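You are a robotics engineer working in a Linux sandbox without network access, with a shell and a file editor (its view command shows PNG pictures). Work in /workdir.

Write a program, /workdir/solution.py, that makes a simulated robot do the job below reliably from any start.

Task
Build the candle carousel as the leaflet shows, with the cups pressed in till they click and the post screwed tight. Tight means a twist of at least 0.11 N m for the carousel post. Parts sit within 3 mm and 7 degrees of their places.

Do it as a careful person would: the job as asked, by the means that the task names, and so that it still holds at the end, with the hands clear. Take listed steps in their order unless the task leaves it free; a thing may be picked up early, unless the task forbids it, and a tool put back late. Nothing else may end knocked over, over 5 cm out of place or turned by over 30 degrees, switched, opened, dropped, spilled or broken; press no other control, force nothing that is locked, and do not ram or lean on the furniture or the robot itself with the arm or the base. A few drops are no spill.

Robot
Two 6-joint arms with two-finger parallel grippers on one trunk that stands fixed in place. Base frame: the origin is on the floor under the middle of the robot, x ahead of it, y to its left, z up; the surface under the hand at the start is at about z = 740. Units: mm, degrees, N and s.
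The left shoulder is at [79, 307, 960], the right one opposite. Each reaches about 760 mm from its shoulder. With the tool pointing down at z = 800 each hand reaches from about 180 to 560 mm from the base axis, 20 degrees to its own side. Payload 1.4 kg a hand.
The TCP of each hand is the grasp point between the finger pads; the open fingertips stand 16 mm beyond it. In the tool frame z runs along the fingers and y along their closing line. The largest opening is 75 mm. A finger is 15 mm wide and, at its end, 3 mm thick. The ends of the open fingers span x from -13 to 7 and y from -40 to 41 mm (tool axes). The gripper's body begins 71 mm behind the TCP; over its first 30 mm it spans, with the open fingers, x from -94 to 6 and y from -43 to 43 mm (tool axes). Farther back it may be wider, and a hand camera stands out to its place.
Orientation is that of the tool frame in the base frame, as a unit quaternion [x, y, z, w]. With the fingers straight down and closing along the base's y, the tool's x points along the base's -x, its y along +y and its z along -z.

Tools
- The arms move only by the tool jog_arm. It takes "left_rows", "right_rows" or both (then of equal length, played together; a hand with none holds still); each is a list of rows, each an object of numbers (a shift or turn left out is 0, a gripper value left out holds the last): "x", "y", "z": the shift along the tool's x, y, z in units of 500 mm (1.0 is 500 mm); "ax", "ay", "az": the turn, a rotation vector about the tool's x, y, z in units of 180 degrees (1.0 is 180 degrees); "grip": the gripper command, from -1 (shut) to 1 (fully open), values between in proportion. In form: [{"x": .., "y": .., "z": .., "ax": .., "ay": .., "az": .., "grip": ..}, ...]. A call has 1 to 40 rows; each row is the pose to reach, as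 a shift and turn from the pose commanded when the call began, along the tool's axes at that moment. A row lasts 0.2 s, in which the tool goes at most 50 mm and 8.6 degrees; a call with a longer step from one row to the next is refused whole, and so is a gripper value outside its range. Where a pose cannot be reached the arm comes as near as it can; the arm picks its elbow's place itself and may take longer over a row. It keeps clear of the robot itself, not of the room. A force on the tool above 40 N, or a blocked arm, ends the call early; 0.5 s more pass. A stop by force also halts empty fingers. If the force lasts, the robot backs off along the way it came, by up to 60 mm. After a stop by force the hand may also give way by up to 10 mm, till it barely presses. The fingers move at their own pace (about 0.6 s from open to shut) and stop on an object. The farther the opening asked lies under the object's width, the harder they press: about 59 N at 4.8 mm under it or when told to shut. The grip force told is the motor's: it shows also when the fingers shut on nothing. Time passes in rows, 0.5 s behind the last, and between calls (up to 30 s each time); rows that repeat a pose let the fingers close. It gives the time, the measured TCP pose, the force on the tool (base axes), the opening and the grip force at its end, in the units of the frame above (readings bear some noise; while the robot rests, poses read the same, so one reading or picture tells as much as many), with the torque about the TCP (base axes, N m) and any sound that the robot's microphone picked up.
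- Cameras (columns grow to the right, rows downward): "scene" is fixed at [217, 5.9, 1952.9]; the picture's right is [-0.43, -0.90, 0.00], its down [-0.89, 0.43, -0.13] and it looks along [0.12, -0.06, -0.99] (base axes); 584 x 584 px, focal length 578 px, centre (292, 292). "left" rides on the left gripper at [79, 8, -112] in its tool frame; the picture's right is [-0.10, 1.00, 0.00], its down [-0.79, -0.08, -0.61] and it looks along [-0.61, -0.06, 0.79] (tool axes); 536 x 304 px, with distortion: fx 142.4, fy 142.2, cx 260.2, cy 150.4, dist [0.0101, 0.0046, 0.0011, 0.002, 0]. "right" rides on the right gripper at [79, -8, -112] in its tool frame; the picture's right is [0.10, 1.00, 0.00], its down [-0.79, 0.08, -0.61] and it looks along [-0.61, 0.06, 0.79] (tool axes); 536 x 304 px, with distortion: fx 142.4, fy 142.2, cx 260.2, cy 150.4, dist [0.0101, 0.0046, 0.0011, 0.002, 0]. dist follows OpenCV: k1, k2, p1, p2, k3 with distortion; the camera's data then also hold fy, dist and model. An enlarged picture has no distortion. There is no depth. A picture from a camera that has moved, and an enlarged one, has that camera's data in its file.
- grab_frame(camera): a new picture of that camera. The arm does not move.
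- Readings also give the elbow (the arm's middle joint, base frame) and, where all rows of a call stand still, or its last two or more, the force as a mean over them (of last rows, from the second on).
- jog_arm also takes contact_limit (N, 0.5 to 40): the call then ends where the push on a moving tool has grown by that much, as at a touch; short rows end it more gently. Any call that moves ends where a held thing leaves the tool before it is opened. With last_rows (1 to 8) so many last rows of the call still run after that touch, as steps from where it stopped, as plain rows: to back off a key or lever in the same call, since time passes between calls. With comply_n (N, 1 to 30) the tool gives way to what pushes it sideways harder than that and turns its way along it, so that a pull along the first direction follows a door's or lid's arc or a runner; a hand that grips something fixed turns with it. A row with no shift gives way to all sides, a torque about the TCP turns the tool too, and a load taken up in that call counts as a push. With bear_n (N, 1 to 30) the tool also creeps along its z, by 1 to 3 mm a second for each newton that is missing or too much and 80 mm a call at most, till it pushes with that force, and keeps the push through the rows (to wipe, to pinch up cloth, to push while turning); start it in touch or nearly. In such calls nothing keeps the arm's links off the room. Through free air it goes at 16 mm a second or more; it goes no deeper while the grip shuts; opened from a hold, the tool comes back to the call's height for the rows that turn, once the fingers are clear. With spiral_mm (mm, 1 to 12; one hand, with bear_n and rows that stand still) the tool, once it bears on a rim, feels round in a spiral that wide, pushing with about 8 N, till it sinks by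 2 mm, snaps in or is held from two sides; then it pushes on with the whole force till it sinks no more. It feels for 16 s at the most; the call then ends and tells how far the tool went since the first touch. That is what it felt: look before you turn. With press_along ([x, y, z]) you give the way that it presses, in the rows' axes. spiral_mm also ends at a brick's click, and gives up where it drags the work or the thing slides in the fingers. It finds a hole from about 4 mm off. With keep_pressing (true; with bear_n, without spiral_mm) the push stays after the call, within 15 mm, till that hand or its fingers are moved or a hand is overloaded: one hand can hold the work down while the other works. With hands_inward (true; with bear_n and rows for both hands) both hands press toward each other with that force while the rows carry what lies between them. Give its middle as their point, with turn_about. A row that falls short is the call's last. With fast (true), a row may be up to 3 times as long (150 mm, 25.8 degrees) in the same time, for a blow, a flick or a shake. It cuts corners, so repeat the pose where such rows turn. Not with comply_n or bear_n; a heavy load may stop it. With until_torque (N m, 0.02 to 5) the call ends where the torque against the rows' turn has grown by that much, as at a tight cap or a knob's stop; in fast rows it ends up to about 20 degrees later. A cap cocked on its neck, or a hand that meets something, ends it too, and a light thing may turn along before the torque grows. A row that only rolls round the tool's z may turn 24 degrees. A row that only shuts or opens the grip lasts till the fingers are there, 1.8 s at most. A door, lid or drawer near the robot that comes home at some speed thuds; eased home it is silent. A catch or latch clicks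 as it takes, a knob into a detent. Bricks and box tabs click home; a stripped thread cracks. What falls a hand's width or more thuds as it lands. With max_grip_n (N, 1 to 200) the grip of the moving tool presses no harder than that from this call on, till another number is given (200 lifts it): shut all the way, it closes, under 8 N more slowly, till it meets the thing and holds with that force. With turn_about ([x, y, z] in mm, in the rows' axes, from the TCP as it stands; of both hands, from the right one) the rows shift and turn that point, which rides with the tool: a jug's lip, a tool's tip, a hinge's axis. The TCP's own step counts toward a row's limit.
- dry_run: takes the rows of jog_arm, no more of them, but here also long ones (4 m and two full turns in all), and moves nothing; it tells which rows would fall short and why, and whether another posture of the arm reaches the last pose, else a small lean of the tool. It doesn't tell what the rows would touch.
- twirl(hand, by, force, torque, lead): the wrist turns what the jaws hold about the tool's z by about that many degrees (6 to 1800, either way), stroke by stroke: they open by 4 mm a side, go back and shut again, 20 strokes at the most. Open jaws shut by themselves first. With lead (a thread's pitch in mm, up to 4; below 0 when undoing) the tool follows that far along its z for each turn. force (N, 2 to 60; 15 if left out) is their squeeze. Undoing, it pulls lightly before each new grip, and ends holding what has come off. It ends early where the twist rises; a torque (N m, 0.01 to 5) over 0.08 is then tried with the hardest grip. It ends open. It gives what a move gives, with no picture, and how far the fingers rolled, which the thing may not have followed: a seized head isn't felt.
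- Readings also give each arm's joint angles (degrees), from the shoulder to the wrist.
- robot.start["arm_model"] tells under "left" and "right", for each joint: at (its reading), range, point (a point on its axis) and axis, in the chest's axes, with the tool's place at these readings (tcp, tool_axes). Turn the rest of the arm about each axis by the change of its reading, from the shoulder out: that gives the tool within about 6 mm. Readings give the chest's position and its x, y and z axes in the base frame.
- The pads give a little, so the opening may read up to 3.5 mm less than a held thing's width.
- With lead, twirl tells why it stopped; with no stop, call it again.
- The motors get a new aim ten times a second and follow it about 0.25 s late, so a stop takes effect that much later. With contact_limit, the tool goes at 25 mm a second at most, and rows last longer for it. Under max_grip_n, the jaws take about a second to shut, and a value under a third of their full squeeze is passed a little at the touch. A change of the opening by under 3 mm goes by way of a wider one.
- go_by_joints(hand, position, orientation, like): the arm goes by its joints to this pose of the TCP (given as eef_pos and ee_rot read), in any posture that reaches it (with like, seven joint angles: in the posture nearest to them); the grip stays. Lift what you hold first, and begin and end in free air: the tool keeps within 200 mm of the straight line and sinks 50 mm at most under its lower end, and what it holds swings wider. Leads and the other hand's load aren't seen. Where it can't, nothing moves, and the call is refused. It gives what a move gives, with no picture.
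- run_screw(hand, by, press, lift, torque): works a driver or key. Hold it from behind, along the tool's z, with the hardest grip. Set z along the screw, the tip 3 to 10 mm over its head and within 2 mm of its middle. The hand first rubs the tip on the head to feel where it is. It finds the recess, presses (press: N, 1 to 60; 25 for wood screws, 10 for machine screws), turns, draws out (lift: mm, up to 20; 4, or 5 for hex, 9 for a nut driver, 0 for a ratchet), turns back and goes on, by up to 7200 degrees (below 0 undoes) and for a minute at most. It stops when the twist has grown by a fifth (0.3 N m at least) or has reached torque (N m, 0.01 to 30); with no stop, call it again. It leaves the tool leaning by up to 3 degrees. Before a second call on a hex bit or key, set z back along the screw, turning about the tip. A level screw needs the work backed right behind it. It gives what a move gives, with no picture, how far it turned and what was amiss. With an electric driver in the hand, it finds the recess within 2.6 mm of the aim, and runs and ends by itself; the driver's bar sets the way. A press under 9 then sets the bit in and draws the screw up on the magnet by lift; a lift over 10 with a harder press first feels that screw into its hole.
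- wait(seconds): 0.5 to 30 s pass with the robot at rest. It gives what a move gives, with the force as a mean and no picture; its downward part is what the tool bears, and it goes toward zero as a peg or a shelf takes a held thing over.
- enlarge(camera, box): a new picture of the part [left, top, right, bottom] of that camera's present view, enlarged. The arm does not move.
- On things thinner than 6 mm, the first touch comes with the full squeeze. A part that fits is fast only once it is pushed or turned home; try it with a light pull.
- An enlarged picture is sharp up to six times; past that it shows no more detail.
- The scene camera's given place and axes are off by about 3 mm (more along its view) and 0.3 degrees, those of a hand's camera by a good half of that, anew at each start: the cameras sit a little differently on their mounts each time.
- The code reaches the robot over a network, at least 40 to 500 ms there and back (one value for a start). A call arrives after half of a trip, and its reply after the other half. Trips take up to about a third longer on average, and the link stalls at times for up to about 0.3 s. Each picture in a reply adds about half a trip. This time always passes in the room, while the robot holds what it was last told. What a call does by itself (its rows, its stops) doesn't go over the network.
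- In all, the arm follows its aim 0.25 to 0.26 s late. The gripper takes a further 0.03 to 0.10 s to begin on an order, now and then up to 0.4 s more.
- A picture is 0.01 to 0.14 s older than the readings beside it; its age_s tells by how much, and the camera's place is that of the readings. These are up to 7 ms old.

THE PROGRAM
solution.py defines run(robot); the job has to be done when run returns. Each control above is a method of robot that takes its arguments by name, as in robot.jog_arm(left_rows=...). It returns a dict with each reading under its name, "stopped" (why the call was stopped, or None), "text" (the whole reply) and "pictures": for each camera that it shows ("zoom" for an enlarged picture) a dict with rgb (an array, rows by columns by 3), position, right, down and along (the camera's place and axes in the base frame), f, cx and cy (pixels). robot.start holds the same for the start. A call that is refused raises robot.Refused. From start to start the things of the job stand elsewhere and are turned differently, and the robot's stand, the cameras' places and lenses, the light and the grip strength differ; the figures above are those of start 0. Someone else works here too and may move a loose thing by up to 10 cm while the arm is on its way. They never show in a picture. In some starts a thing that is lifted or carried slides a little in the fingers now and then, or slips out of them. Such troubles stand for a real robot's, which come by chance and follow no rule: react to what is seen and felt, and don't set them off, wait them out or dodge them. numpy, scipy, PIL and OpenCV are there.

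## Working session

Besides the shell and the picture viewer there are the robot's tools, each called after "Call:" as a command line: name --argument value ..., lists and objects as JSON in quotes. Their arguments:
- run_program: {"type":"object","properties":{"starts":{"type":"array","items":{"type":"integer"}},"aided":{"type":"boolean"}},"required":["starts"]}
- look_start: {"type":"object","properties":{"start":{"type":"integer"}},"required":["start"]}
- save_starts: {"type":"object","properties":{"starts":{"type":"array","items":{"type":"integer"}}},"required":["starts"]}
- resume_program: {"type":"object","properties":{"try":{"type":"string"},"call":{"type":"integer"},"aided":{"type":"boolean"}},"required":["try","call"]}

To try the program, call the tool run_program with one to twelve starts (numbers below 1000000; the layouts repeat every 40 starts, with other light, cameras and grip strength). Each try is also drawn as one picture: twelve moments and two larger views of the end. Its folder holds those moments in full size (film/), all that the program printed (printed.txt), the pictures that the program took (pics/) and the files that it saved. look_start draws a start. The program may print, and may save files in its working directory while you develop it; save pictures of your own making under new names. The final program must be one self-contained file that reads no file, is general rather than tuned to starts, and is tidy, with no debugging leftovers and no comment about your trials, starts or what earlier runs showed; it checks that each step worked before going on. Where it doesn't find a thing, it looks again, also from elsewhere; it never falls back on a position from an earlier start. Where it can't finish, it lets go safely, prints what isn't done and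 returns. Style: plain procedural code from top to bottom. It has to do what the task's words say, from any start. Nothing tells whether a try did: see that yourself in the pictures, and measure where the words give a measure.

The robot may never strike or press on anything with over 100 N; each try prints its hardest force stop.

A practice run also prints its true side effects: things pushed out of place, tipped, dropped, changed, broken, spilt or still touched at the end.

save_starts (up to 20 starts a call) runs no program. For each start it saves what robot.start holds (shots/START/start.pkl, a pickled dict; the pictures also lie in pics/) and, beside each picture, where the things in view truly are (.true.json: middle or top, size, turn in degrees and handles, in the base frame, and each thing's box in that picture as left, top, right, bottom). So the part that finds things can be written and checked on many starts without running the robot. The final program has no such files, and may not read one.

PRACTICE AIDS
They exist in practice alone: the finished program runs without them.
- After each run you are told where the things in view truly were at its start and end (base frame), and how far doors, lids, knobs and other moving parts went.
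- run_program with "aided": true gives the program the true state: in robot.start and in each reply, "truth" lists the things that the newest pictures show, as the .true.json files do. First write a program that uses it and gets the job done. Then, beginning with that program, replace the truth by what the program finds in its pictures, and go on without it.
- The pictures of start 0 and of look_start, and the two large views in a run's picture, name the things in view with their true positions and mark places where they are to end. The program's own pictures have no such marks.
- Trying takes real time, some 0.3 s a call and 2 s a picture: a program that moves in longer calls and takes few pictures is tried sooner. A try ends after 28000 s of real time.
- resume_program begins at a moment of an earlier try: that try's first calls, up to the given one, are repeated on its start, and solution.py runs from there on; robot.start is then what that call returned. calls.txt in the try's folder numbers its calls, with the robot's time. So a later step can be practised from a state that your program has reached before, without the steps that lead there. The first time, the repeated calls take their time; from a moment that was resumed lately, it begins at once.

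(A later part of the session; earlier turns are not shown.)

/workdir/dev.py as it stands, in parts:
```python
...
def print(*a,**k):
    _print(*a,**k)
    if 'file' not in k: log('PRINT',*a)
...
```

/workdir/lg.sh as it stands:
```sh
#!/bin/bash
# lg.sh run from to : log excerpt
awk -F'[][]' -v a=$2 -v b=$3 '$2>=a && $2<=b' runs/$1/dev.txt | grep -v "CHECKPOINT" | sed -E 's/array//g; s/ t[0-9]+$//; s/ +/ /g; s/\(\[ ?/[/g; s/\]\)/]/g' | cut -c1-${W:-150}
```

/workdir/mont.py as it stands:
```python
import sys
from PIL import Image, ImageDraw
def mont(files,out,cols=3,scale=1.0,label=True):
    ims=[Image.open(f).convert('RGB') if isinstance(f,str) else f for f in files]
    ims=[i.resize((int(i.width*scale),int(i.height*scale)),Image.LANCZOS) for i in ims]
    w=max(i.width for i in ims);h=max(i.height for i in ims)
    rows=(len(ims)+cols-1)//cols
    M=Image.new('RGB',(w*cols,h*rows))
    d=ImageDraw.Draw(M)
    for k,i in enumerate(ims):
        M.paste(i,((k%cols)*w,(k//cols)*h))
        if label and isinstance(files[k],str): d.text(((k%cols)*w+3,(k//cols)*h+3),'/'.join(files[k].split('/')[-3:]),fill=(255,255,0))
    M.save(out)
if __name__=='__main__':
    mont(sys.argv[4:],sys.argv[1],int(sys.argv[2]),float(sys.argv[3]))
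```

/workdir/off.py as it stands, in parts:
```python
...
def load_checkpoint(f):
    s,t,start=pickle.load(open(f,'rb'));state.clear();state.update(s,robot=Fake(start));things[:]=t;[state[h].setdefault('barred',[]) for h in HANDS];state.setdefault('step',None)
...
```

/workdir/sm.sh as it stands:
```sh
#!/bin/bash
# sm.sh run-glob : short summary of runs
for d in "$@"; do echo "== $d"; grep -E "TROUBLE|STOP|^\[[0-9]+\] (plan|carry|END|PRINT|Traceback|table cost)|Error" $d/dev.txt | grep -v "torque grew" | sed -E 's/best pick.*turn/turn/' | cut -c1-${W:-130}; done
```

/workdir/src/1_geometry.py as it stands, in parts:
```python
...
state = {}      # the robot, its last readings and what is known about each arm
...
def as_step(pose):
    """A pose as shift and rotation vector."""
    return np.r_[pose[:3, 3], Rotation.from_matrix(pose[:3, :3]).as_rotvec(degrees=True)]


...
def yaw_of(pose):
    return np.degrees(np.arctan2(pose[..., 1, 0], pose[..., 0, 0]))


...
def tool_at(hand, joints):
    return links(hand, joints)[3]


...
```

```bash
cd /workdir; W=125 ./sm.sh runs/036_start{15,8,10,4} | grep -v "^\[[0-9]*\] plan" 
```

```text
== runs/036_start15
[72] carry right [406.72 -63.52] [300. -60.] 180.0
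[346] TROUBLE the post does not get tight 
[579] TROUBLE the cup is not where it was seen 
[585] TROUBLE the cup is not where it was seen 
[693] TROUBLE no way was found to take the cup to its place 
[698] TROUBLE no way was found to take the cup to its place 
[709] TROUBLE the cup is not where it was seen 
[715] TROUBLE the cup is not where it was seen 
[723] TROUBLE no way was found to take the cup to its place 
[734] TROUBLE no way was found to take the cup to its place 
[772] TROUBLE a cup was not found 
[875] TROUBLE no way was found to take the cup to its place 
[878] TROUBLE no way was found to take the cup to its place 
[881] TROUBLE no way was found to take the cup to its place 
[902] TROUBLE something is in the way of the left hand 
[915] TROUBLE something is in the way of the left hand 
[928] TROUBLE something is in the way of the left hand 
[986] TROUBLE forced drop of candle at [338. -24. 814.] tilt 1
[986] TROUBLE the left arm was stopped: the held thing left the tool 
[1046] TROUBLE the candle is not where it was seen 
[1052] TROUBLE the candle is not where it was seen 
[1130] TROUBLE the candle is not where it was seen 
[1136] TROUBLE the candle is not where it was seen 
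[1148] TROUBLE the candle is not where it was seen 
[1154] TROUBLE the candle is not where it was seen 
[1166] TROUBLE the candle is not where it was seen 
[1172] TROUBLE the candle is not where it was seen 
[1184] TROUBLE the candle is not where it was seen 
[1199] TROUBLE the fingers missed the candle 
[1208] TROUBLE the candle is not where it was seen 
[1210] PRINT Not built in: 1 x candle, 1 x hub, 6 x vane (the candle is not where it was seen).
[1210] END real 3780 s cpu 219 s rss 490
== runs/036_start8
[77] carry left [442.95  -7.77] [300. 100.] 169.99999999999997
[231] STOP jog_arm stopped in row 28 (left hand): the held thing left the tool; the commanded pose is now the measured one
[232] TROUBLE the left arm was stopped: stopped in row 28 (left hand): the held thing left the tool; the commanded pose is no
[366] STOP jog_arm stopped in row 18 (left hand): the held thing left the tool; the commanded pose is now the measured one
[366] TROUBLE the left arm was stopped: stopped in row 18 (left hand): the held thing left the tool; the commanded pose is no
[390] TROUBLE the base is not where it was seen 
[453] TROUBLE the cup is not where it was seen 
[494] TROUBLE the cup is not where it was seen 
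[505] TROUBLE the cup is not where it was seen 
[546] TROUBLE the cup is not where it was seen 
[557] TROUBLE the cup is not where it was seen 
[568] TROUBLE the cup is not where it was seen 
[579] TROUBLE the cup is not where it was seen 
[590] TROUBLE the cup is not where it was seen 
[601] TROUBLE the cup is not where it was seen 
[612] TROUBLE the cup is not where it was seen 
[623] TROUBLE the cup is not where it was seen 
[634] TROUBLE the cup is not where it was seen 
[644] PRINT Not built in: 1 x candle, 1 x hub, 6 x vane (the cup is not where it was seen).
[644] END real 2840 s cpu 201 s rss 252
== runs/036_start10
[74] carry right [ 527.79 -110.55] [440. -60.] 180.0
[317] TROUBLE forced drop of vane at [ 674. -117.  848.] tilt 85
[317] TROUBLE the right arm was stopped: the held thing left the tool 
[327] TROUBLE the vane is not where it was seen 
[419] TROUBLE forced drop of cup at [528. -90. 894.] tilt 23
[419] TROUBLE the right arm was stopped: the held thing left the tool 
[437] TROUBLE the cup is not where it was seen 
[508] carry right [442.68 -60.83] [460. -20.] 150.0
[581] TROUBLE forced drop of candle at [545. 122. 843.] tilt 9
[581] TROUBLE the left arm was stopped: the held thing left the tool 
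[670] table cost 7.0 [320. -40. 740.] -165.0 0.0
[695] TROUBLE the cup is not where it was seen 
[706] TROUBLE the cup is not where it was seen 
[717] TROUBLE the cup is not where it was seen 
[728] TROUBLE the cup is not where it was seen 
[739] TROUBLE the cup is not where it was seen 
[746] table cost 11.0 [ 340. -380.  740.] -15.0 0.0
[771] TROUBLE the cup is not where it was seen 
[782] TROUBLE the cup is not where it was seen 
[793] TROUBLE the cup is not where it was seen 
[804] TROUBLE the cup is not where it was seen 
[815] PRINT Not built in: 1 x candle, 1 x hub, 6 x vane (the cup is not where it was seen).
[815] END real 2891 s cpu 208 s rss 351
== runs/036_start4
[69] carry right [404.83 -92.01] [360. -40.] 180.0
[292] carry right [363.46 -38.06] [300. -20.] 169.99999999999997
[751] table cost 81.0 [ 390.58 -210.45  750.2 ] 100.0 77.0
[754] TROUBLE forced drop of vane at [ 389. -214.  784.] tilt 77
[754] TROUBLE the right arm was stopped: the held thing left the tool 
[818] TROUBLE forced drop of vane at [ 492. -319.  953.] tilt 14
[818] TROUBLE the right arm was stopped: the held thing left the tool 
[839] table cost 172.0 [ 402.42 -211.34  758.5 ] 100.0 144.0
[861] table cost 85.0 [ 247.83 -503.97  757.1 ] -0.0 131.0
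[929] table cost 80.0 [268.34 166.07 746.2 ] -20.0 77.0
[931] TROUBLE forced drop of vane at [ 581. -395.  891.] tilt 67
[931] TROUBLE the right arm was stopped: the held thing left the tool 
[1030] TROUBLE a candle does not sit well 
[1032] TROUBLE no way was found to take the candle to its place 
[1035] TROUBLE no way was found to take the candle to its place 
[1038] TROUBLE no way was found to take the candle to its place 
[1041] TROUBLE no way was found to take the candle to its place 
[1044] TROUBLE no way was found to take the candle to its place 
[1047] TROUBLE no way was found to take the candle to its place 
[1050] TROUBLE no way was found to take the candle to its place 
[1053] TROUBLE no way was found to take the candle to its place 
[1056] TROUBLE no way was found to take the candle to its place 
[1058] PRINT Not built in: 1 x candle (no way was found to take the candle to its place).
[1058] END real 3691 s cpu 739 s rss 701
```

```bash
cd /workdir && W=125 ./sm.sh runs/036_start{0,14,17,7,18,1} | grep -v -E "^\[[0-9]*\] (plan|carry|table cost)|arm was stopped: the held" 
```

```text
== runs/036_start0
[326] TROUBLE forced drop of cup at [401. 141. 861.] tilt 39
[447] TROUBLE forced drop of candle at [ 424. -166.  934.] tilt 26
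[466] TROUBLE the fingers missed the candle 
[876] PRINT The carousel is built.
[876] END real 2844 s cpu 187 s rss 433
== runs/036_start14
[360] TROUBLE forced drop of cup at [544. 117. 987.] tilt 26
[397] STOP jog_arm stopped in row 2 (left hand): the held thing left the tool; the commanded pose is now the measured one
[397] TROUBLE something is in the way of the left hand 
[539] TROUBLE forced drop of candle at [439. 123. 819.] tilt 2
[880] TROUBLE forced drop of vane at [ 575. -257.  814.] tilt 150
[889] TROUBLE something is in the way of the right hand 
[951] TROUBLE something is in the way of the right hand 
[961] TROUBLE something is in the way of the right hand 
[1043] TROUBLE something is in the way of the right hand 
[1056] TROUBLE something is in the way of the right hand 
[1228] PRINT The carousel is built.
[1228] END real 3539 s cpu 324 s rss 473
== runs/036_start17
[102] TROUBLE forced drop of post at [387. 476. 829.] tilt 0
[281] STOP jog_arm stopped in row 9 (left hand): the held thing left the tool; the commanded pose is now the measured one
[281] TROUBLE the left arm was stopped: stopped in row 9 (left hand): the held thing left the tool; the commanded pose is now
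[833] TROUBLE the fingers missed the vane 
[853] TROUBLE forced drop of vane at [427. -41. 843.] tilt 76
[913] TROUBLE forced drop of vane at [360. -70. 917.] tilt 96
[967] TROUBLE forced drop of vane at [ 619. -155.  971.] tilt 56
[1081] TROUBLE no way was found to take the vane to its place 
[1101] TROUBLE forced drop of vane at [ 413. -182.  832.] tilt 71
[1251] TROUBLE the vane is not where it was seen 
[1259] TROUBLE the vane is not where it was seen 
[1267] TROUBLE the vane is not where it was seen 
[1275] TROUBLE the vane is not where it was seen 
[1283] TROUBLE the vane is not where it was seen 
[1291] TROUBLE the vane is not where it was seen 
[1299] TROUBLE the vane is not where it was seen 
[1307] TROUBLE the vane is not where it was seen 
[1421] PRINT The carousel is built.
[1421] END real 4136 s cpu 295 s rss 447
== runs/036_start7
[671] TROUBLE something is in the way of the right hand 
[684] TROUBLE something is in the way of the right hand 
[878] TROUBLE something is in the way of the right hand 
[891] TROUBLE something is in the way of the right hand 
[904] TROUBLE something is in the way of the right hand 
[1013] PRINT The carousel is built.
[1013] END real 3088 s cpu 229 s rss 387
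== runs/036_start18
[378] TROUBLE the cup does not go into its seat 
[634] TROUBLE forced drop of candle at [568.  23. 907.] tilt 17
[650] TROUBLE something is in the way of the left hand 
[657] TROUBLE no way was found to take the candle to its place 
[660] TROUBLE no way was found to take the candle to its place 
[794] TROUBLE forced drop of vane at [ 530. -289. 1013.] tilt 68
[1222] PRINT The carousel is built.
[1222] END real 3347 s cpu 280 s rss 434
== runs/036_start1
[114] TROUBLE forced drop of post at [504. -62. 836.] tilt 1
[198] TROUBLE a post was not found 
[295] TROUBLE a post was not found 
[372] TROUBLE the post does not show between the fingers 
[378] TROUBLE something is in the way of the left hand 
[421] STOP jog_arm stopped in row 1 (left hand): the force on the tool passed its limit at 40 N (the readings are from after 
[440] TROUBLE the base is not where it was seen 
[738] TROUBLE the post does not get tight 
[1024] TROUBLE forced drop of candle at [547. 285. 802.] tilt 11
[1309] TROUBLE forced drop of vane at [ 369. -303.  842.] tilt 75
[1524] PRINT The carousel is built.
[1524] END real 4470 s cpu 278 s rss 817
```

```bash
cd /workdir && W=140 ./lg.sh 036_start15 60 420 | grep -v -E "see (base|post)|TEXT|THING|route" | head -90
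```

```text
[61] recognise base pic 61 [407. -64. 756.] q 0.87 ([407.8, -62.1, 758.1], [53., 0., -0.])
[61] costs [28. 53. 53. 53. 53. 53. 52. 52. 50. 53. 53. 52. 51.]
[61] offsets [-0.54 0.02 0.17 1.42 1.02 -2.47] [ 0.8 1.2 -4.7] [-0.02 -0.06 0.3 -0.98 -0.73 1.68] [-0.8 -1.2 -0.9] [406.85 -63.7 ] 52.6
[63] recognise base pic 63 [407. -64. 756.] q 0.86 ([405.3, -63.6, 756.3], [52., 1., -0.])
[63] costs [30. 55. 55. 55. 55. 55. 54. 54. 51. 55. 55. 54. 55. 54.]
[63] offsets [-0.54 0.03 0.22 1.38 1.06 -2.41] [ 0.8 1.1 -4.5] [ 0. -0.06 0.3 -0.98 -0.73 1.68] [-0.8 -1.1 -0.9] [406.72 -63.52] 52.7
[63] table [ 168. -736. 908. 528.]
[66] recognise hub pic 66 [ 208. -240. 761.] q 0.89 ([208.3, -240. , 761.2], [37., 1., 0.])
[69] recognise cup pic 69 [182. 14. 757.] q 0.82 ([186.6, 7.4, 755.3], [-1., 1., -0.])
[72] recognise vane pic 72 [ 365. -234. 750.] q 0.96 ([363.9, -232. , 749. ], [49., -4., -75.])
[72] carry right [406.72 -63.52] [300. -60.] 180.0
[82] load base q 0.92 first 0.92 change [ 0.7 0. -0.3 -0. -0.2 0. ] w 6.6
[84] load base q 0.89 first 0.89 change [-0.1 0. 0. -0. 0.1 -0. ] w 6.6
[91] recognise base pic 91 [300. -61. 756.] q 0.82 ([298.6, -61.4, 757.7], [53., -0., 1.])
[94] plan post left 3 pick 6 onward 7 finish 7 best pick 1 best finish 1 turn 0.0 tilts 20 20
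[104] load post q 0.87 first 0.87 change [-0.1 0.1 0.2 0.2 -0.2 -0.7] w 18.7
[104] seat costs [7.]
[107] load post q 0.94 first 0.94 change [-0. -0. -0.1 0.2 0. -0.5] w 18.7
[112] load post q 0.93 first 0.93 change [ 0. 0. -0.1 0.2 -0. -0.4] w 18.7
[118] height by readings 0.4
[118] pushed post 3.0 gap 0.9 height 0.7 clicks 0 [-1.6, 3.5, 2.5]
[121] strokes right 28 169.99999999999997
[137] stroke slip -0.3 height 4.1
[148] stroke slip 0.1 height 3.4
[159] stroke slip 0.1 height 2.7
[170] stroke slip 0.1 height 2.2
[182] stroke slip -0.1 height 1.8
[195] stroke slip -0.1 height 1.3
[206] stroke slip -0.0 height 0.8
[218] stroke slip -0.2 height 0.3
[230] stroke slip -1.2 height 0.3
[242] stroke slip -0.5 height 0.2
[255] stroke slip -3.8 height 0.6
[267] stroke slip -1.5 height 0.4
[278] stroke slip -1.8 height 0.5
[289] stroke slip -1.5 height 0.4
[301] stroke slip -2.3 height 0.3
[312] stroke slip -2.2 height 0.1
[318] STOP jog_arm stopped in row 15 (right hand): the torque grew by the amount asked; the commanded pose is now the measured one
[321] stroke stopped slip 0.6 height 0.5
[332] stroke slip -2.1 height -0.4
[340] STOP jog_arm stopped in row 14 (right hand): the torque grew by the amount asked; the commanded pose is now the measured one
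[343] stroke stopped slip 0.7 height 0.4
[346] TROUBLE the post does not get tight 
[349] strokes right 24 169.99999999999997
[366] stroke slip -1.0 height 0.4
[373] STOP jog_arm stopped in row 23 (right hand): the torque grew by the amount asked; the commanded pose is now the measured one
[376] stroke stopped slip 0.4 height 0.2
[387] stroke slip -0.4 height 0.6
[398] stroke slip -1.1 height 0.6
[410] stroke slip -0.8 height 0.7
```

```bash
cd /workdir && W=140 ./lg.sh 036_start15 410 560 | grep -E "stroke|TROUBLE|plan" | head -20; for d in runs/036_start* runs/034_start*; do echo $d $(grep -E "^\[[0-9]+\] stroke " $d/dev.txt | sed -E 's/.*stroke (stopped)? *slip ([-0-9.]+) height ([-0-9.]+)/\1\2/; s/stopped/S/' | tr '\n' ' ') | cut -c1-250; done
```

```text
[410] stroke slip -0.8 height 0.7
[423] stroke slip -0.2 height 0.5
[435] stroke slip -2.6 height 0.6
[447] stroke slip -0.7 height 0.6
[458] stroke slip -0.8 height 0.5
[469] stroke slip -0.2 height 0.3
[480] stroke slip -0.5 height 0.7
[489] stroke stopped slip 1.1 height 0.6
[500] stroke slip -0.6 height 0.1
[510] stroke stopped slip 0.4 height 0.7
[521] stroke slip -1.1 height 0.4
[530] stroke stopped slip 0.8 height 0.6
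[541] stroke slip -0.5 height 0.4
[553] stroke slip -5.1 height 0.6
runs/036_start0 0.9 -0.1 -0.2 -0.0 0.1 0.1 -0.1 S0.2 S0.8
runs/036_start1 0.4 0.1 -0.0 0.0 0.1 -0.1 -0.1 -0.0 0.1 -0.1 -0.1 S1.4 -0.6 -0.5 -0.4 -0.6 -1.0 S0.9 -0.4 -0.9 -0.8 -0.2 S1.2 -0.0 -0.5 S0.7 S0.6
runs/036_start10 0.1 0.2 0.0 -0.1 -0.1 -0.1 -0.1 -0.2 -0.1 -0.1 0.1 -0.0 S1.5 S0.5
runs/036_start14 0.2 0.0 -0.1 0.1 0.0 -0.1 0.1 0.0 -0.1 S0.1 S1.6
runs/036_start15 -0.3 0.1 0.1 0.1 -0.1 -0.1 -0.0 -0.2 -1.2 -0.5 -3.8 -1.5 -1.8 -1.5 -2.3 -2.2 S0.6 -2.1 S0.7 -1.0 S0.4 -0.4 -1.1 -0.8 -0.2 -2.6 -0.7 -0.8 -0.2 -0.5 S1.1 -0.6 S0.4 -1.1 S0.8 -0.5 -5.1 S0.4 S0.5
runs/036_start17 0.4 -0.0 0.1 0.0 -0.3 0.2 -0.1 -0.0 -0.1 S1.0 S0.6
runs/036_start18 0.1 -0.0 0.1 0.2 -0.2 0.1 -0.2 0.1 S0.8 S0.6
runs/036_start4 -0.2 0.0 -0.1 0.1 0.4 0.1 -0.2 -0.1 S1.2 S1.2
runs/036_start7 -0.0 -0.3 -0.1 0.1 -0.2 -0.2 0.4 -0.0 S1.2 S1.4
runs/036_start8 -0.3 -0.1 -0.2 0.0 0.2 S0.8 -2.0 S-13.0 S0.9
runs/034_start0 0.9 0.4 -0.0 0.1 -0.2 -0.0 -0.2 S0.6 S0.5
runs/034_start1 -0.1 -0.0 0.1 0.1 0.1 -0.0 0.1 -0.1 -0.1 -0.0 0.1 S1.0 S1.0
runs/034_start12 -0.1 0.0 0.0 0.0 -0.1 0.1 -0.1 0.0 -0.0 S1.4 S1.3
runs/034_start14 0.2 -0.0 -0.0 0.0 -0.1 -0.1 0.1 -0.0 0.0 S0.9 S1.0
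runs/034_start15 0.3 -0.1 -0.2 0.1 0.2 -0.1 0.2 S1.0 -2.7 -1.2 -0.7 S0.9 -1.8 S0.8 -2.9 S0.9 S0.8
runs/034_start16 -0.1 0.0 -0.0 0.0 -0.1 -0.0 -0.1 0.2 S0.4 S0.7
runs/034_start2 0.0 0.2 -0.1 -0.0 -0.1 0.1 -0.0 -0.0 S0.8 S1.3
runs/034_start4 0.1 -0.1 0.0 -0.3 -0.0 0.2 -0.0 0.3 -0.2 S1.4 S0.9
runs/034_start5 0.1 0.1 0.1 0.0 0.1 -0.0 -0.1 0.2 S1.0 S1.2
runs/034_start8 -0.1 0.2 -0.1 0.1 -0.1 0.1 0.1 -0.2 -0.0 0.1 0.2 0.1 S0.8 -0.4 S0.7 0.0 S1.4 -0.3 S1.1 S1.1
```

```bash
cd /workdir && grep -h -o "heard: .*" runs/03[46]_start*/dev.txt | cut -c1-60 | sort | uniq -c; grep -E "heard" runs/036_start15/dev.txt | head -5; sed -n '232,256p' runs/036_start15/calls.txt | tr '\n' ';'; cat > /tmp/t8.py <<'E'
exec(open('/workdir/off.py').read())
load_checkpoint(sorted(glob.glob('runs/036_start15/cp3*.pkl'))[0])
rec=pickle.load(open('runs/036_start15/moves.pkl','rb'))
for hand,q0,want,s0,s1,got,n,L in rec:
    if 186<=n<=194 or 244<=n<=266 or 312<n<332: print(n,hand,'yaw from %.0f to %.0f'%(yaw_of(tool_at(hand,q0)),yaw_of(tool_at(hand,want))),'miss',(tool_at(hand,got)-tool_at(hand,want))[:3,3].round(1),'dq',(got-want).round(1))
print(state['reading']['text'][:900])
E
python /tmp/t8.py
```

```text
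      3 heard: pop
     74 heard: snap
      4 heard: snap | stops so far: 1, the hardest at 40 N
     11 heard: thud
      1 heard: thud | stops so far: 1, the hardest at 40 N
[638] TEXT jog_arm heard: snap
[688] TEXT jog_arm heard: snap
[794] TEXT jog_arm heard: pop
[870] TEXT jog_arm heard: snap
[968] TEXT jog_arm heard: snap
232 593.5 s enlarge;233 594.9 s jog_arm;234 596.2 s jog_arm;235 597.5 s jog_arm;236 600.8 s jog_arm;237 612.2 s jog_arm;238 616.9 s jog_arm;239 619.6 s jog_arm;240 620.8 s jog_arm;241 621.2 s enlarge;242 622.5 s enlarge;243 629.4 s jog_arm;244 629.8 s enlarge;245 631.3 s jog_arm;246 632.5 s jog_arm;247 633.8 s jog_arm;248 635.1 s jog_arm;249 638.3 s jog_arm;250 649.8 s jog_arm;251 654.9 s jog_arm;252 657.6 s jog_arm;253 658.9 s jog_arm;254 659.2 s enlarge;255 660.6 s enlarge;256 667.5 s jog_arm;186 right yaw from -72 to -71 miss [ 0.4 -1.7 -0.5] dq [-0.3  0.1  0.   0.2 -0.1 -0.3]
187 right yaw from -71 to -71 miss [-0.1  1.   0.1] dq [ 0.1 -0.   0.  -0.2  0.   0. ]
189 right yaw from -71 to -81 miss [ 0.6 -1.  -1.5] dq [-0.2  0.3 -0.   0.1 -0.1 -0.6]
191 right yaw from -81 to 154 miss [ 0.9 -3.  -2.3] dq [-0.   0.3  0.1  0.1  0.8 -0.5]
192 right yaw from 154 to 154 miss [ 1.5 -0.6  1. ] dq [-0.3 -0.1 -0.1  0.  -0.1  0.1]
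245 right yaw from -72 to -73 miss [-0.9 -1.  -1.5] dq [-0.  -0.   0.4 -0.2 -0.   0.2]
246 right yaw from -73 to -73 miss [-0.3 -1.5 -0.9] dq [-0.1  0.2 -0.   0.3 -0.  -0.2]
247 right yaw from -73 to -73 miss [ 0.1  0.9 -0.5] dq [-0.   0.2 -0.1 -0.1 -0.2  0.2]
249 right yaw from -73 to -83 miss [ 0.  -1.4 -2. ] dq [ 0.1  0.1  0.4  0.2  0.  -3. ]
251 right yaw from -80 to 152 miss [-2.3 -3.  -5.8] dq [-0.1  0.6  0.6 -0.4 -0.2 -2.4]
252 right yaw from 154 to 154 miss [0.6 0.7 0.5] dq [-0.2  0.  -0.1  0.  -0.4  0.4]
256 right yaw from 154 to -73 miss [1.9 1.6 3.5] dq [ 0.1 -0.3 -0.4  0.   0.2 -0.7]
258 right yaw from -72 to -74 miss [-0.6 -1.3 -1.5] dq [ 0.   0.4 -0.1  0.4  0.2 -0. ]
259 right yaw from -74 to -74 miss [-0.5 -0.6 -1.1] dq [ 0.   0.1  0.2 -0.1  0.1  0.3]
261 right yaw from -74 to -84 miss [-0.4  0.  -1.8] dq [ 0.1 -0.   0.4 -0.  -0.3 -2.8]
263 right yaw from -81 to 151 miss [ 0.6 -1.5 -6.2] dq [ 0.2  0.5  0.7 -1.3  0.6 -2.4]
264 right yaw from 154 to 154 miss [-1.3  1.6  0.3] dq [ 0.2 -0.2  0.2 -0.1 -0.2  0.9]
313 right yaw from 150 to -77 miss [-0.4 -1.1  0.8] dq [ 0.1  0.  -0.2  0.5  0.3 -0.4]
315 right yaw from -76 to -78 miss [0.8 0.6 0.4] dq [ 0.  -0.1  0.  -0.3  0.1  0.2]
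317 right yaw from -78 to -88 miss [-0.  -0.6 -1.9] dq [ 0.1  0.1  0.3  0.1 -0.2 -2.5]
318 right yaw from -85 to 147 miss [ 2.9 -3.5 -3.1] dq [  2.5   0.3   0.5  -8.2 -11.8 -91.7]
322 right yaw from -118 to -77 miss [ 0.2 -0.2 -0.7] dq [-0.  -0.   0.2 -0.3  0.2  0.4]
324 right yaw from -78 to -78 miss [-0.4 -0.1 -0.1] dq [ 0.   0.2 -0.2  0.3  0.1  0.4]
326 right yaw from -79 to -88 miss [-0.  -0.4 -1.3] dq [ 0.1 -0.1  0.5 -0.1 -0.1 -2.6]
328 right yaw from -86 to 147 miss [ 0.2 -2.7 -6.3] dq [ 0.1  0.6  0.7 -1.   0.7 -3.1]
329 right yaw from 150 to 150 miss [0.1 2.3 0.4] dq [ 0.2  0.  -0.1 -0.2 -0.1  0.4]
time: 923.0
left_eef_pos: [306.3, 382.6, 1069.2]
left_ee_rot: [-0.186, 0.964, 0.015, 0.188]
left_contact_force: [0.9, -0.1, 0.5]
left_torque: [0.02, -0.02, -0.02]
left_grip_width: 32.0
left_grasp_force: 0.1
left_joint angles: [-20.0, -9.7, 0.0, 93.0, 75.0, 88.4, 2.2]
left_elbow: [36.9, 291.8, 1219.9]
right_eef_pos: [296.8, -55.7, 982.7]
right_ee_rot: [0.774, -0.627, -0.069, -0.053]
right_contact_force: [3.3, 1.6, 0.9]
right_torque: [0.02, 0.1, 0.01]
right_grip_width: 32.8
right_grasp_force: 0.0
right_joint angles: [47.8, 15.4, 0.0, 85.4, 73.6, 81.8, -53.7]
right_elbow: [120.0, -233.0, 1214.9]
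right joints allow a turn about the tool's z of: [180.0, -60.0]
chest position: [-0.0, 0.1, 959.9]
chest axes: [[1.0, 0.0, 0.0], [0.0, 1.0, 0.0], [0.0, 0.0, 1.0]]
```

```bash
cd /workdir && cat > /tmp/t8.py <<'E'
exec(open('/workdir/off.py').read())
import re
for d in sorted(glob.glob('runs/03[46]_start*')):
    txt=open(d+'/dev.txt').read();S=[(int(a),b,float(c)) for a,b,c in re.findall(r'\[(\d+)\] stroke (stopped)? *slip ([-0-9.]+)',txt)]
    load_checkpoint(sorted(glob.glob(d+'/cp*.pkl'))[0]);rec=pickle.load(open(d+'/moves.pkl','rb'));out=[]
    for n,st,slip in S[-9:] if len(S)<16 else S[5:18]:
        R=[r for r in rec if n-8<=r[6]<n];lag=lambda r:as_step(tool_at(r[0],r[5])@inv(tool_at(r[0],r[2])))[5]
        i=[k for k,r in enumerate(R) if r[7]==3 ]
        if i: out.append('%.1f/%s'%(lag(R[i[-1]]),'S' if st else '%.1f'%lag(R[i[-1]+1])))
    print(d[5:],' '.join(out))
E
python /tmp/t8.py
```

```text
034_start0 0.4/0.8 0.2/0.5 0.4/0.7 0.6/1.0 0.5/0.5 0.3/0.7 0.4/0.9 0.8/S 2.2/S
034_start1 0.5/0.9 0.3/1.3 -0.0/1.1 0.6/1.2 0.3/1.4 0.2/1.2 0.1/0.9 0.6/S 1.6/S
034_start12 0.2/0.6 1.1/0.9 0.8/0.5 0.5/0.4 0.4/0.4 0.4/0.7 0.8/1.2 1.4/S 2.1/S
034_start14 0.5/0.6 0.3/0.8 0.1/0.9 0.2/0.8 0.9/0.9 0.6/1.1 0.4/0.8 0.4/S 2.5/S
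034_start15 0.3/0.4 0.2/0.3 0.4/S 2.7/1.3 2.5/1.1 2.6/1.7 2.3/S 2.2/1.4 2.2/S 2.5/2.1 2.2/S 1.5/S
034_start16 0.5/0.8 -0.1/0.8 0.5/1.3 0.4/0.8 0.1/0.8 0.7/1.1 0.9/1.1 0.6/S 2.0/S
034_start2 0.1/0.8 1.0/0.7 0.5/0.4 0.5/0.8 0.3/0.1 0.1/0.2 0.3/0.7 0.4/S 2.3/S
034_start4 0.4/1.1 0.5/0.9 0.7/1.4 0.5/1.5 0.7/1.2 0.7/0.8 0.3/0.8 0.5/S 1.8/S
034_start5 0.5/1.2 0.5/1.0 0.7/0.5 0.3/0.2 0.2/0.9 0.2/1.1 0.4/0.6 0.9/S 1.8/S
034_start8 0.3/1.0 0.2/0.7 0.7/0.3 0.6/0.4 0.8/0.8 0.6/0.6 0.6/1.7 2.0/S 2.9/1.8 3.0/S 2.6/1.7 3.1/S 3.2/2.5
036_start0 0.4/1.0 0.3/0.7 0.5/0.4 0.3/0.5 0.0/0.1 0.0/0.5 0.3/0.6 0.9/S 2.3/S
036_start1 0.4/1.1 0.3/0.4 0.4/0.7 0.1/0.7 0.2/1.0 0.4/1.2 0.2/S 2.9/2.3 2.7/2.3 2.7/1.8 2.5/1.7 2.6/2.2 2.7/S
036_start10 0.2/0.9 0.8/1.1 0.7/0.6 0.9/1.0 0.4/0.5 0.5/0.8 0.6/0.9 0.4/S 1.3/S
036_start14 1.0/1.1 -0.2/0.4 0.8/0.9 0.4/1.0 0.7/1.2 0.9/0.6 0.6/0.8 0.6/S 1.6/S
036_start15 0.5/0.4 0.2/0.5 0.6/1.5 2.7/2.0 2.9/2.3 3.0/2.2 2.9/2.5 2.5/2.4 2.4/2.5 2.2/2.4 2.3/2.7 2.5/S 2.7/3.1
036_start17 -0.0/-0.1 0.5/0.5 0.8/0.7 0.4/0.2 0.4/0.7 0.2/0.3 0.5/0.6 0.4/S 2.5/S
036_start18 0.4/0.6 0.6/0.7 0.1/0.4 0.4/0.4 0.5/1.0 0.6/0.5 0.6/1.5 1.1/S 1.8/S
036_start4 0.5/1.2 0.1/1.1 -0.1/1.0 0.4/1.6 0.3/1.3 0.8/0.9 0.6/1.0 0.4/S 2.5/S
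036_start7 0.6/0.9 0.3/0.7 0.4/0.9 0.7/1.2 0.5/1.4 0.6/1.3 0.5/1.4 0.5/S 1.6/S
036_start8 -0.1/0.2 0.2/0.4 -0.2/0.2 -0.1/0.1 0.3/0.5 0.5/S 2.5/2.3 0.9/S 1.2/S
```

```bash
cd /workdir && W=135 ./lg.sh 036_start15 572 800 | grep -v -E "see base|TEXT|THING|route|load |pushed|height|seat costs" | head -64
```

```text
[573] see post q 0.94 at [288.7 -48.2 761.3] [28.4 -0.2 0.6] d [ 1.2 -1.2 0.1] rot 0.7
[576] recognise cup pic 576 [187. 7. 755.] q 0.75 ([187.5, 6.1, 757.3], [-1., 0., 0.])
[576] plan cup right 4 pick 23 onward 4 finish 4 best pick 23 best finish 3 turn 0.0 tilts 10 10
[579] see cup q 0.36 at [187. 6.4 755.1] [-1.2 0. 0. ] d [-0.5 0.3 -0.2] rot 0.5
[579] TROUBLE the cup is not where it was seen 
[582] recognise cup pic 582 [187. 6. 757.] q 0.78 ([189.2, 5.2, 757.3], [-0., 0., 0.])
[582] plan cup right 4 pick 48 onward 4 finish 4 best pick 48 best finish 3 turn 0.0 tilts 10 10
[585] see cup q 0.30 at [187. 5.9 755.1] [-0.5 0. 0. ] d [-2.2 0.7 -0.2] rot 0.4
[585] TROUBLE the cup is not where it was seen 
[588] recognise cup pic 588 [189. 5. 757.] q 0.73 ([188.1, 5.8, 757.7], [-1., 0., 0.])
[591] recognise cup pic 591 [231. 164. 757.] q 0.83 ([235.2, 161.2, 753.5], [1., 1., 0.])
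[591] plan cup left 5 pick 1 onward 4 finish 4 best pick 1 best finish 3 turn 0.0 tilts 1 0
[594] see cup q 0.75 at [236.3 159.7 749.7] [ 1.1 0.1 -0. ] d [ 1.1 -1.5 -1.8] rot 0.5
[597] see cup q 0.78 at [236.4 159.7 749.3] [ 1.1 0.1 -0.1] d [ 0.1 0. -0.4] rot 0.1
[643] recognise cup pic 643 [214. 291. 757.] q 0.80 ([213.5, 291.8, 753. ], [2., 1., 0.])
[643] plan cup left 4 pick 2 onward 5 finish 5 best pick 2 best finish 3 turn 0.0 tilts 10 10
[646] see cup q 0.74 at [212.8 289.7 749.4] [ 1.9 0.1 -0. ] d [-0.7 -2.1 -1.6] rot 0.6
[649] see cup q 0.71 at [212.6 290.3 748.7] [ 1.9 0.1 -0. ] d [-0.2 0.6 -0.7] rot 0.0
[693] recognise cup pic 693 [165. 373. 755.] q 0.69 ([162.3, 373.7, 753.2], [-0., 1., 0.])
[693] TROUBLE no way was found to take the cup to its place 
[696] recognise cup pic 696 [162. 374. 753.] q 0.14 ([149.6, 383.1, 753. ], [2., 1., 0.])
[698] recognise cup pic 698 [162. 374. 753.] q 0.66 ([161.8, 371. , 753.5], [-0., 0., 0.])
[698] TROUBLE no way was found to take the cup to its place 
[702] recognise cup pic 702 [188. 6. 758.] q 0.08 ([185.8, 30.2, 757.6], [2., 0., 0.])
[705] recognise cup pic 705 [188. 6. 758.] q 0.74 ([186.2, 6.5, 754.2], [-2., 0., -0.])
[705] plan cup right 4 pick 27 onward 4 finish 4 best pick 27 best finish 3 turn 0.0 tilts 10 10
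[709] see cup q 0.22 at [187.6 6.2 752.2] [-1.7 0. 0. ] d [ 1.4 -0.3 -0. ] rot 0.5
[709] TROUBLE the cup is not where it was seen 
[712] recognise cup pic 712 [186. 7. 754.] q 0.75 ([189. , 5.3, 757.2], [-3., 0., 0.])
[712] plan cup right 4 pick 72 onward 4 finish 4 best pick 72 best finish 3 turn 0.0 tilts 10 10
[715] see cup q 0.27 at [186.7 5.9 755.2] [-2.8 0. 0. ] d [-2.3 0.6 -0.1] rot 0.4
[715] TROUBLE the cup is not where it was seen 
[718] recognise cup pic 718 [189. 5. 757.] q 0.83 ([188.4, 5.7, 757.7], [-3., 0., 0.])
[721] recognise cup pic 721 [162. 371. 753.] q 0.12 ([165.1, 351.2, 753.4], [2., 1., -0.])
[723] recognise cup pic 723 [162. 371. 753.] q 0.65 ([161.6, 370.7, 753.6], [0., 0., 0.])
[723] TROUBLE no way was found to take the cup to its place 
[726] recognise cup pic 726 [162. 371. 754.] q 0.12 ([148.1, 388.4, 754. ], [1., 0., 0.])
[728] recognise cup pic 728 [162. 371. 754.] q 0.10 ([152.5, 347.2, 753.5], [0., 1., -1.])
[730] recognise cup pic 730 [162. 371. 754.] q 0.08 ([131.8, 393.2, 753.4], [0., 1., 0.])
[732] recognise cup pic 732 [162. 371. 754.] q 0.78 ([166.3, 373.9, 751. ], [-179., -1., 179.])
[734] recognise cup pic 734 [166. 374. 751.] q 0.72 ([162.2, 373.8, 749.6], [177., -1., -179.])
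[734] TROUBLE no way was found to take the cup to its place 
[737] recognise cup pic 737 [188. 6. 758.] q 0.21 ([220. , -8.8, 753.2], [180., 1., 180.])
[740] recognise cup pic 740 [188. 6. 758.] q 0.03 ([177.6, 35.3, 757.7], [-3., 0., 0.])
[742] recognise cup pic 742 [188. 6. 758.] q 0.53 ([232.2, -74.7, 766.7], [-160., 61., 179.])
[745] recognise cup pic 745 [188. 6. 758.] q 0.82 ([188.8, 8.3, 758. ], [-3., 0., 0.])
[747] recognise cup pic 747 [189. 8. 758.] q 0.10 ([192.7, 20.6, 753. ], [-180., -4., 178.])
[766] recognise cup pic 749 [190. 17. 755.] q 0.80 ([187.9, 16.7, 756.8], [84., 80., -178.])
[766] recognise cup pic 750 [191. 25. 755.] q 0.89 ([188.1, 14.3, 754.3], [-0., 0., 0.])
[769] recognise cup pic 769 [188. 14. 754.] q 0.07 ([199.8, 23.2, 754.3], [1., 0., 0.])
[772] recognise cup pic 772 [188. 14. 754.] q 0.03 ([198.9, -8.7, 753.7], [-103., 46., 1.])
[772] TROUBLE a cup was not found 
[776] recognise cup pic 776 [188. 14. 754.] q 0.10 ([201.2, 33.7, 753.9], [-179., -2., 178.])
[779] recognise cup pic 779 [188. 14. 754.] q 0.03 ([174.5, 38.5, 754.4], [-0., 0., 0.])
[781] recognise cup pic 781 [188. 14. 754.] q 0.83 ([231.3, -74.6, 769.5], [2., 0., 1.])
[783] recognise cup pic 783 [231. -75. 770.] q 0.99 ([233.2, -75.7, 768.4], [1., 0., 1.])
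[783] plan cup left 4 pick 44 onward 7 finish 7 best pick 44 best finish 3 turn 0.0 tilts 11 10
[787] see cup q 0.86 at [229.7 -75.3 766.6] [1.1 0. 0. ] d [-3.5 0.4 0.1] rot 0.8
[790] see cup q 0.94 at [229.7 -75.7 766.7] [ 1. 0. -0.] d [-0. -0.5 0.2] rot 0.0
```

```bash
cd /workdir/runs/036_start15/ov && python /workdir/mont.py /tmp/m.png 3 1.0 0576_*.png 0579_*.png 0696_*.png 0702_*.png 0693_*.png 0747_*.png 0740_*.png 0772_*.png 0781_*.png
```

```text
(no output)
```

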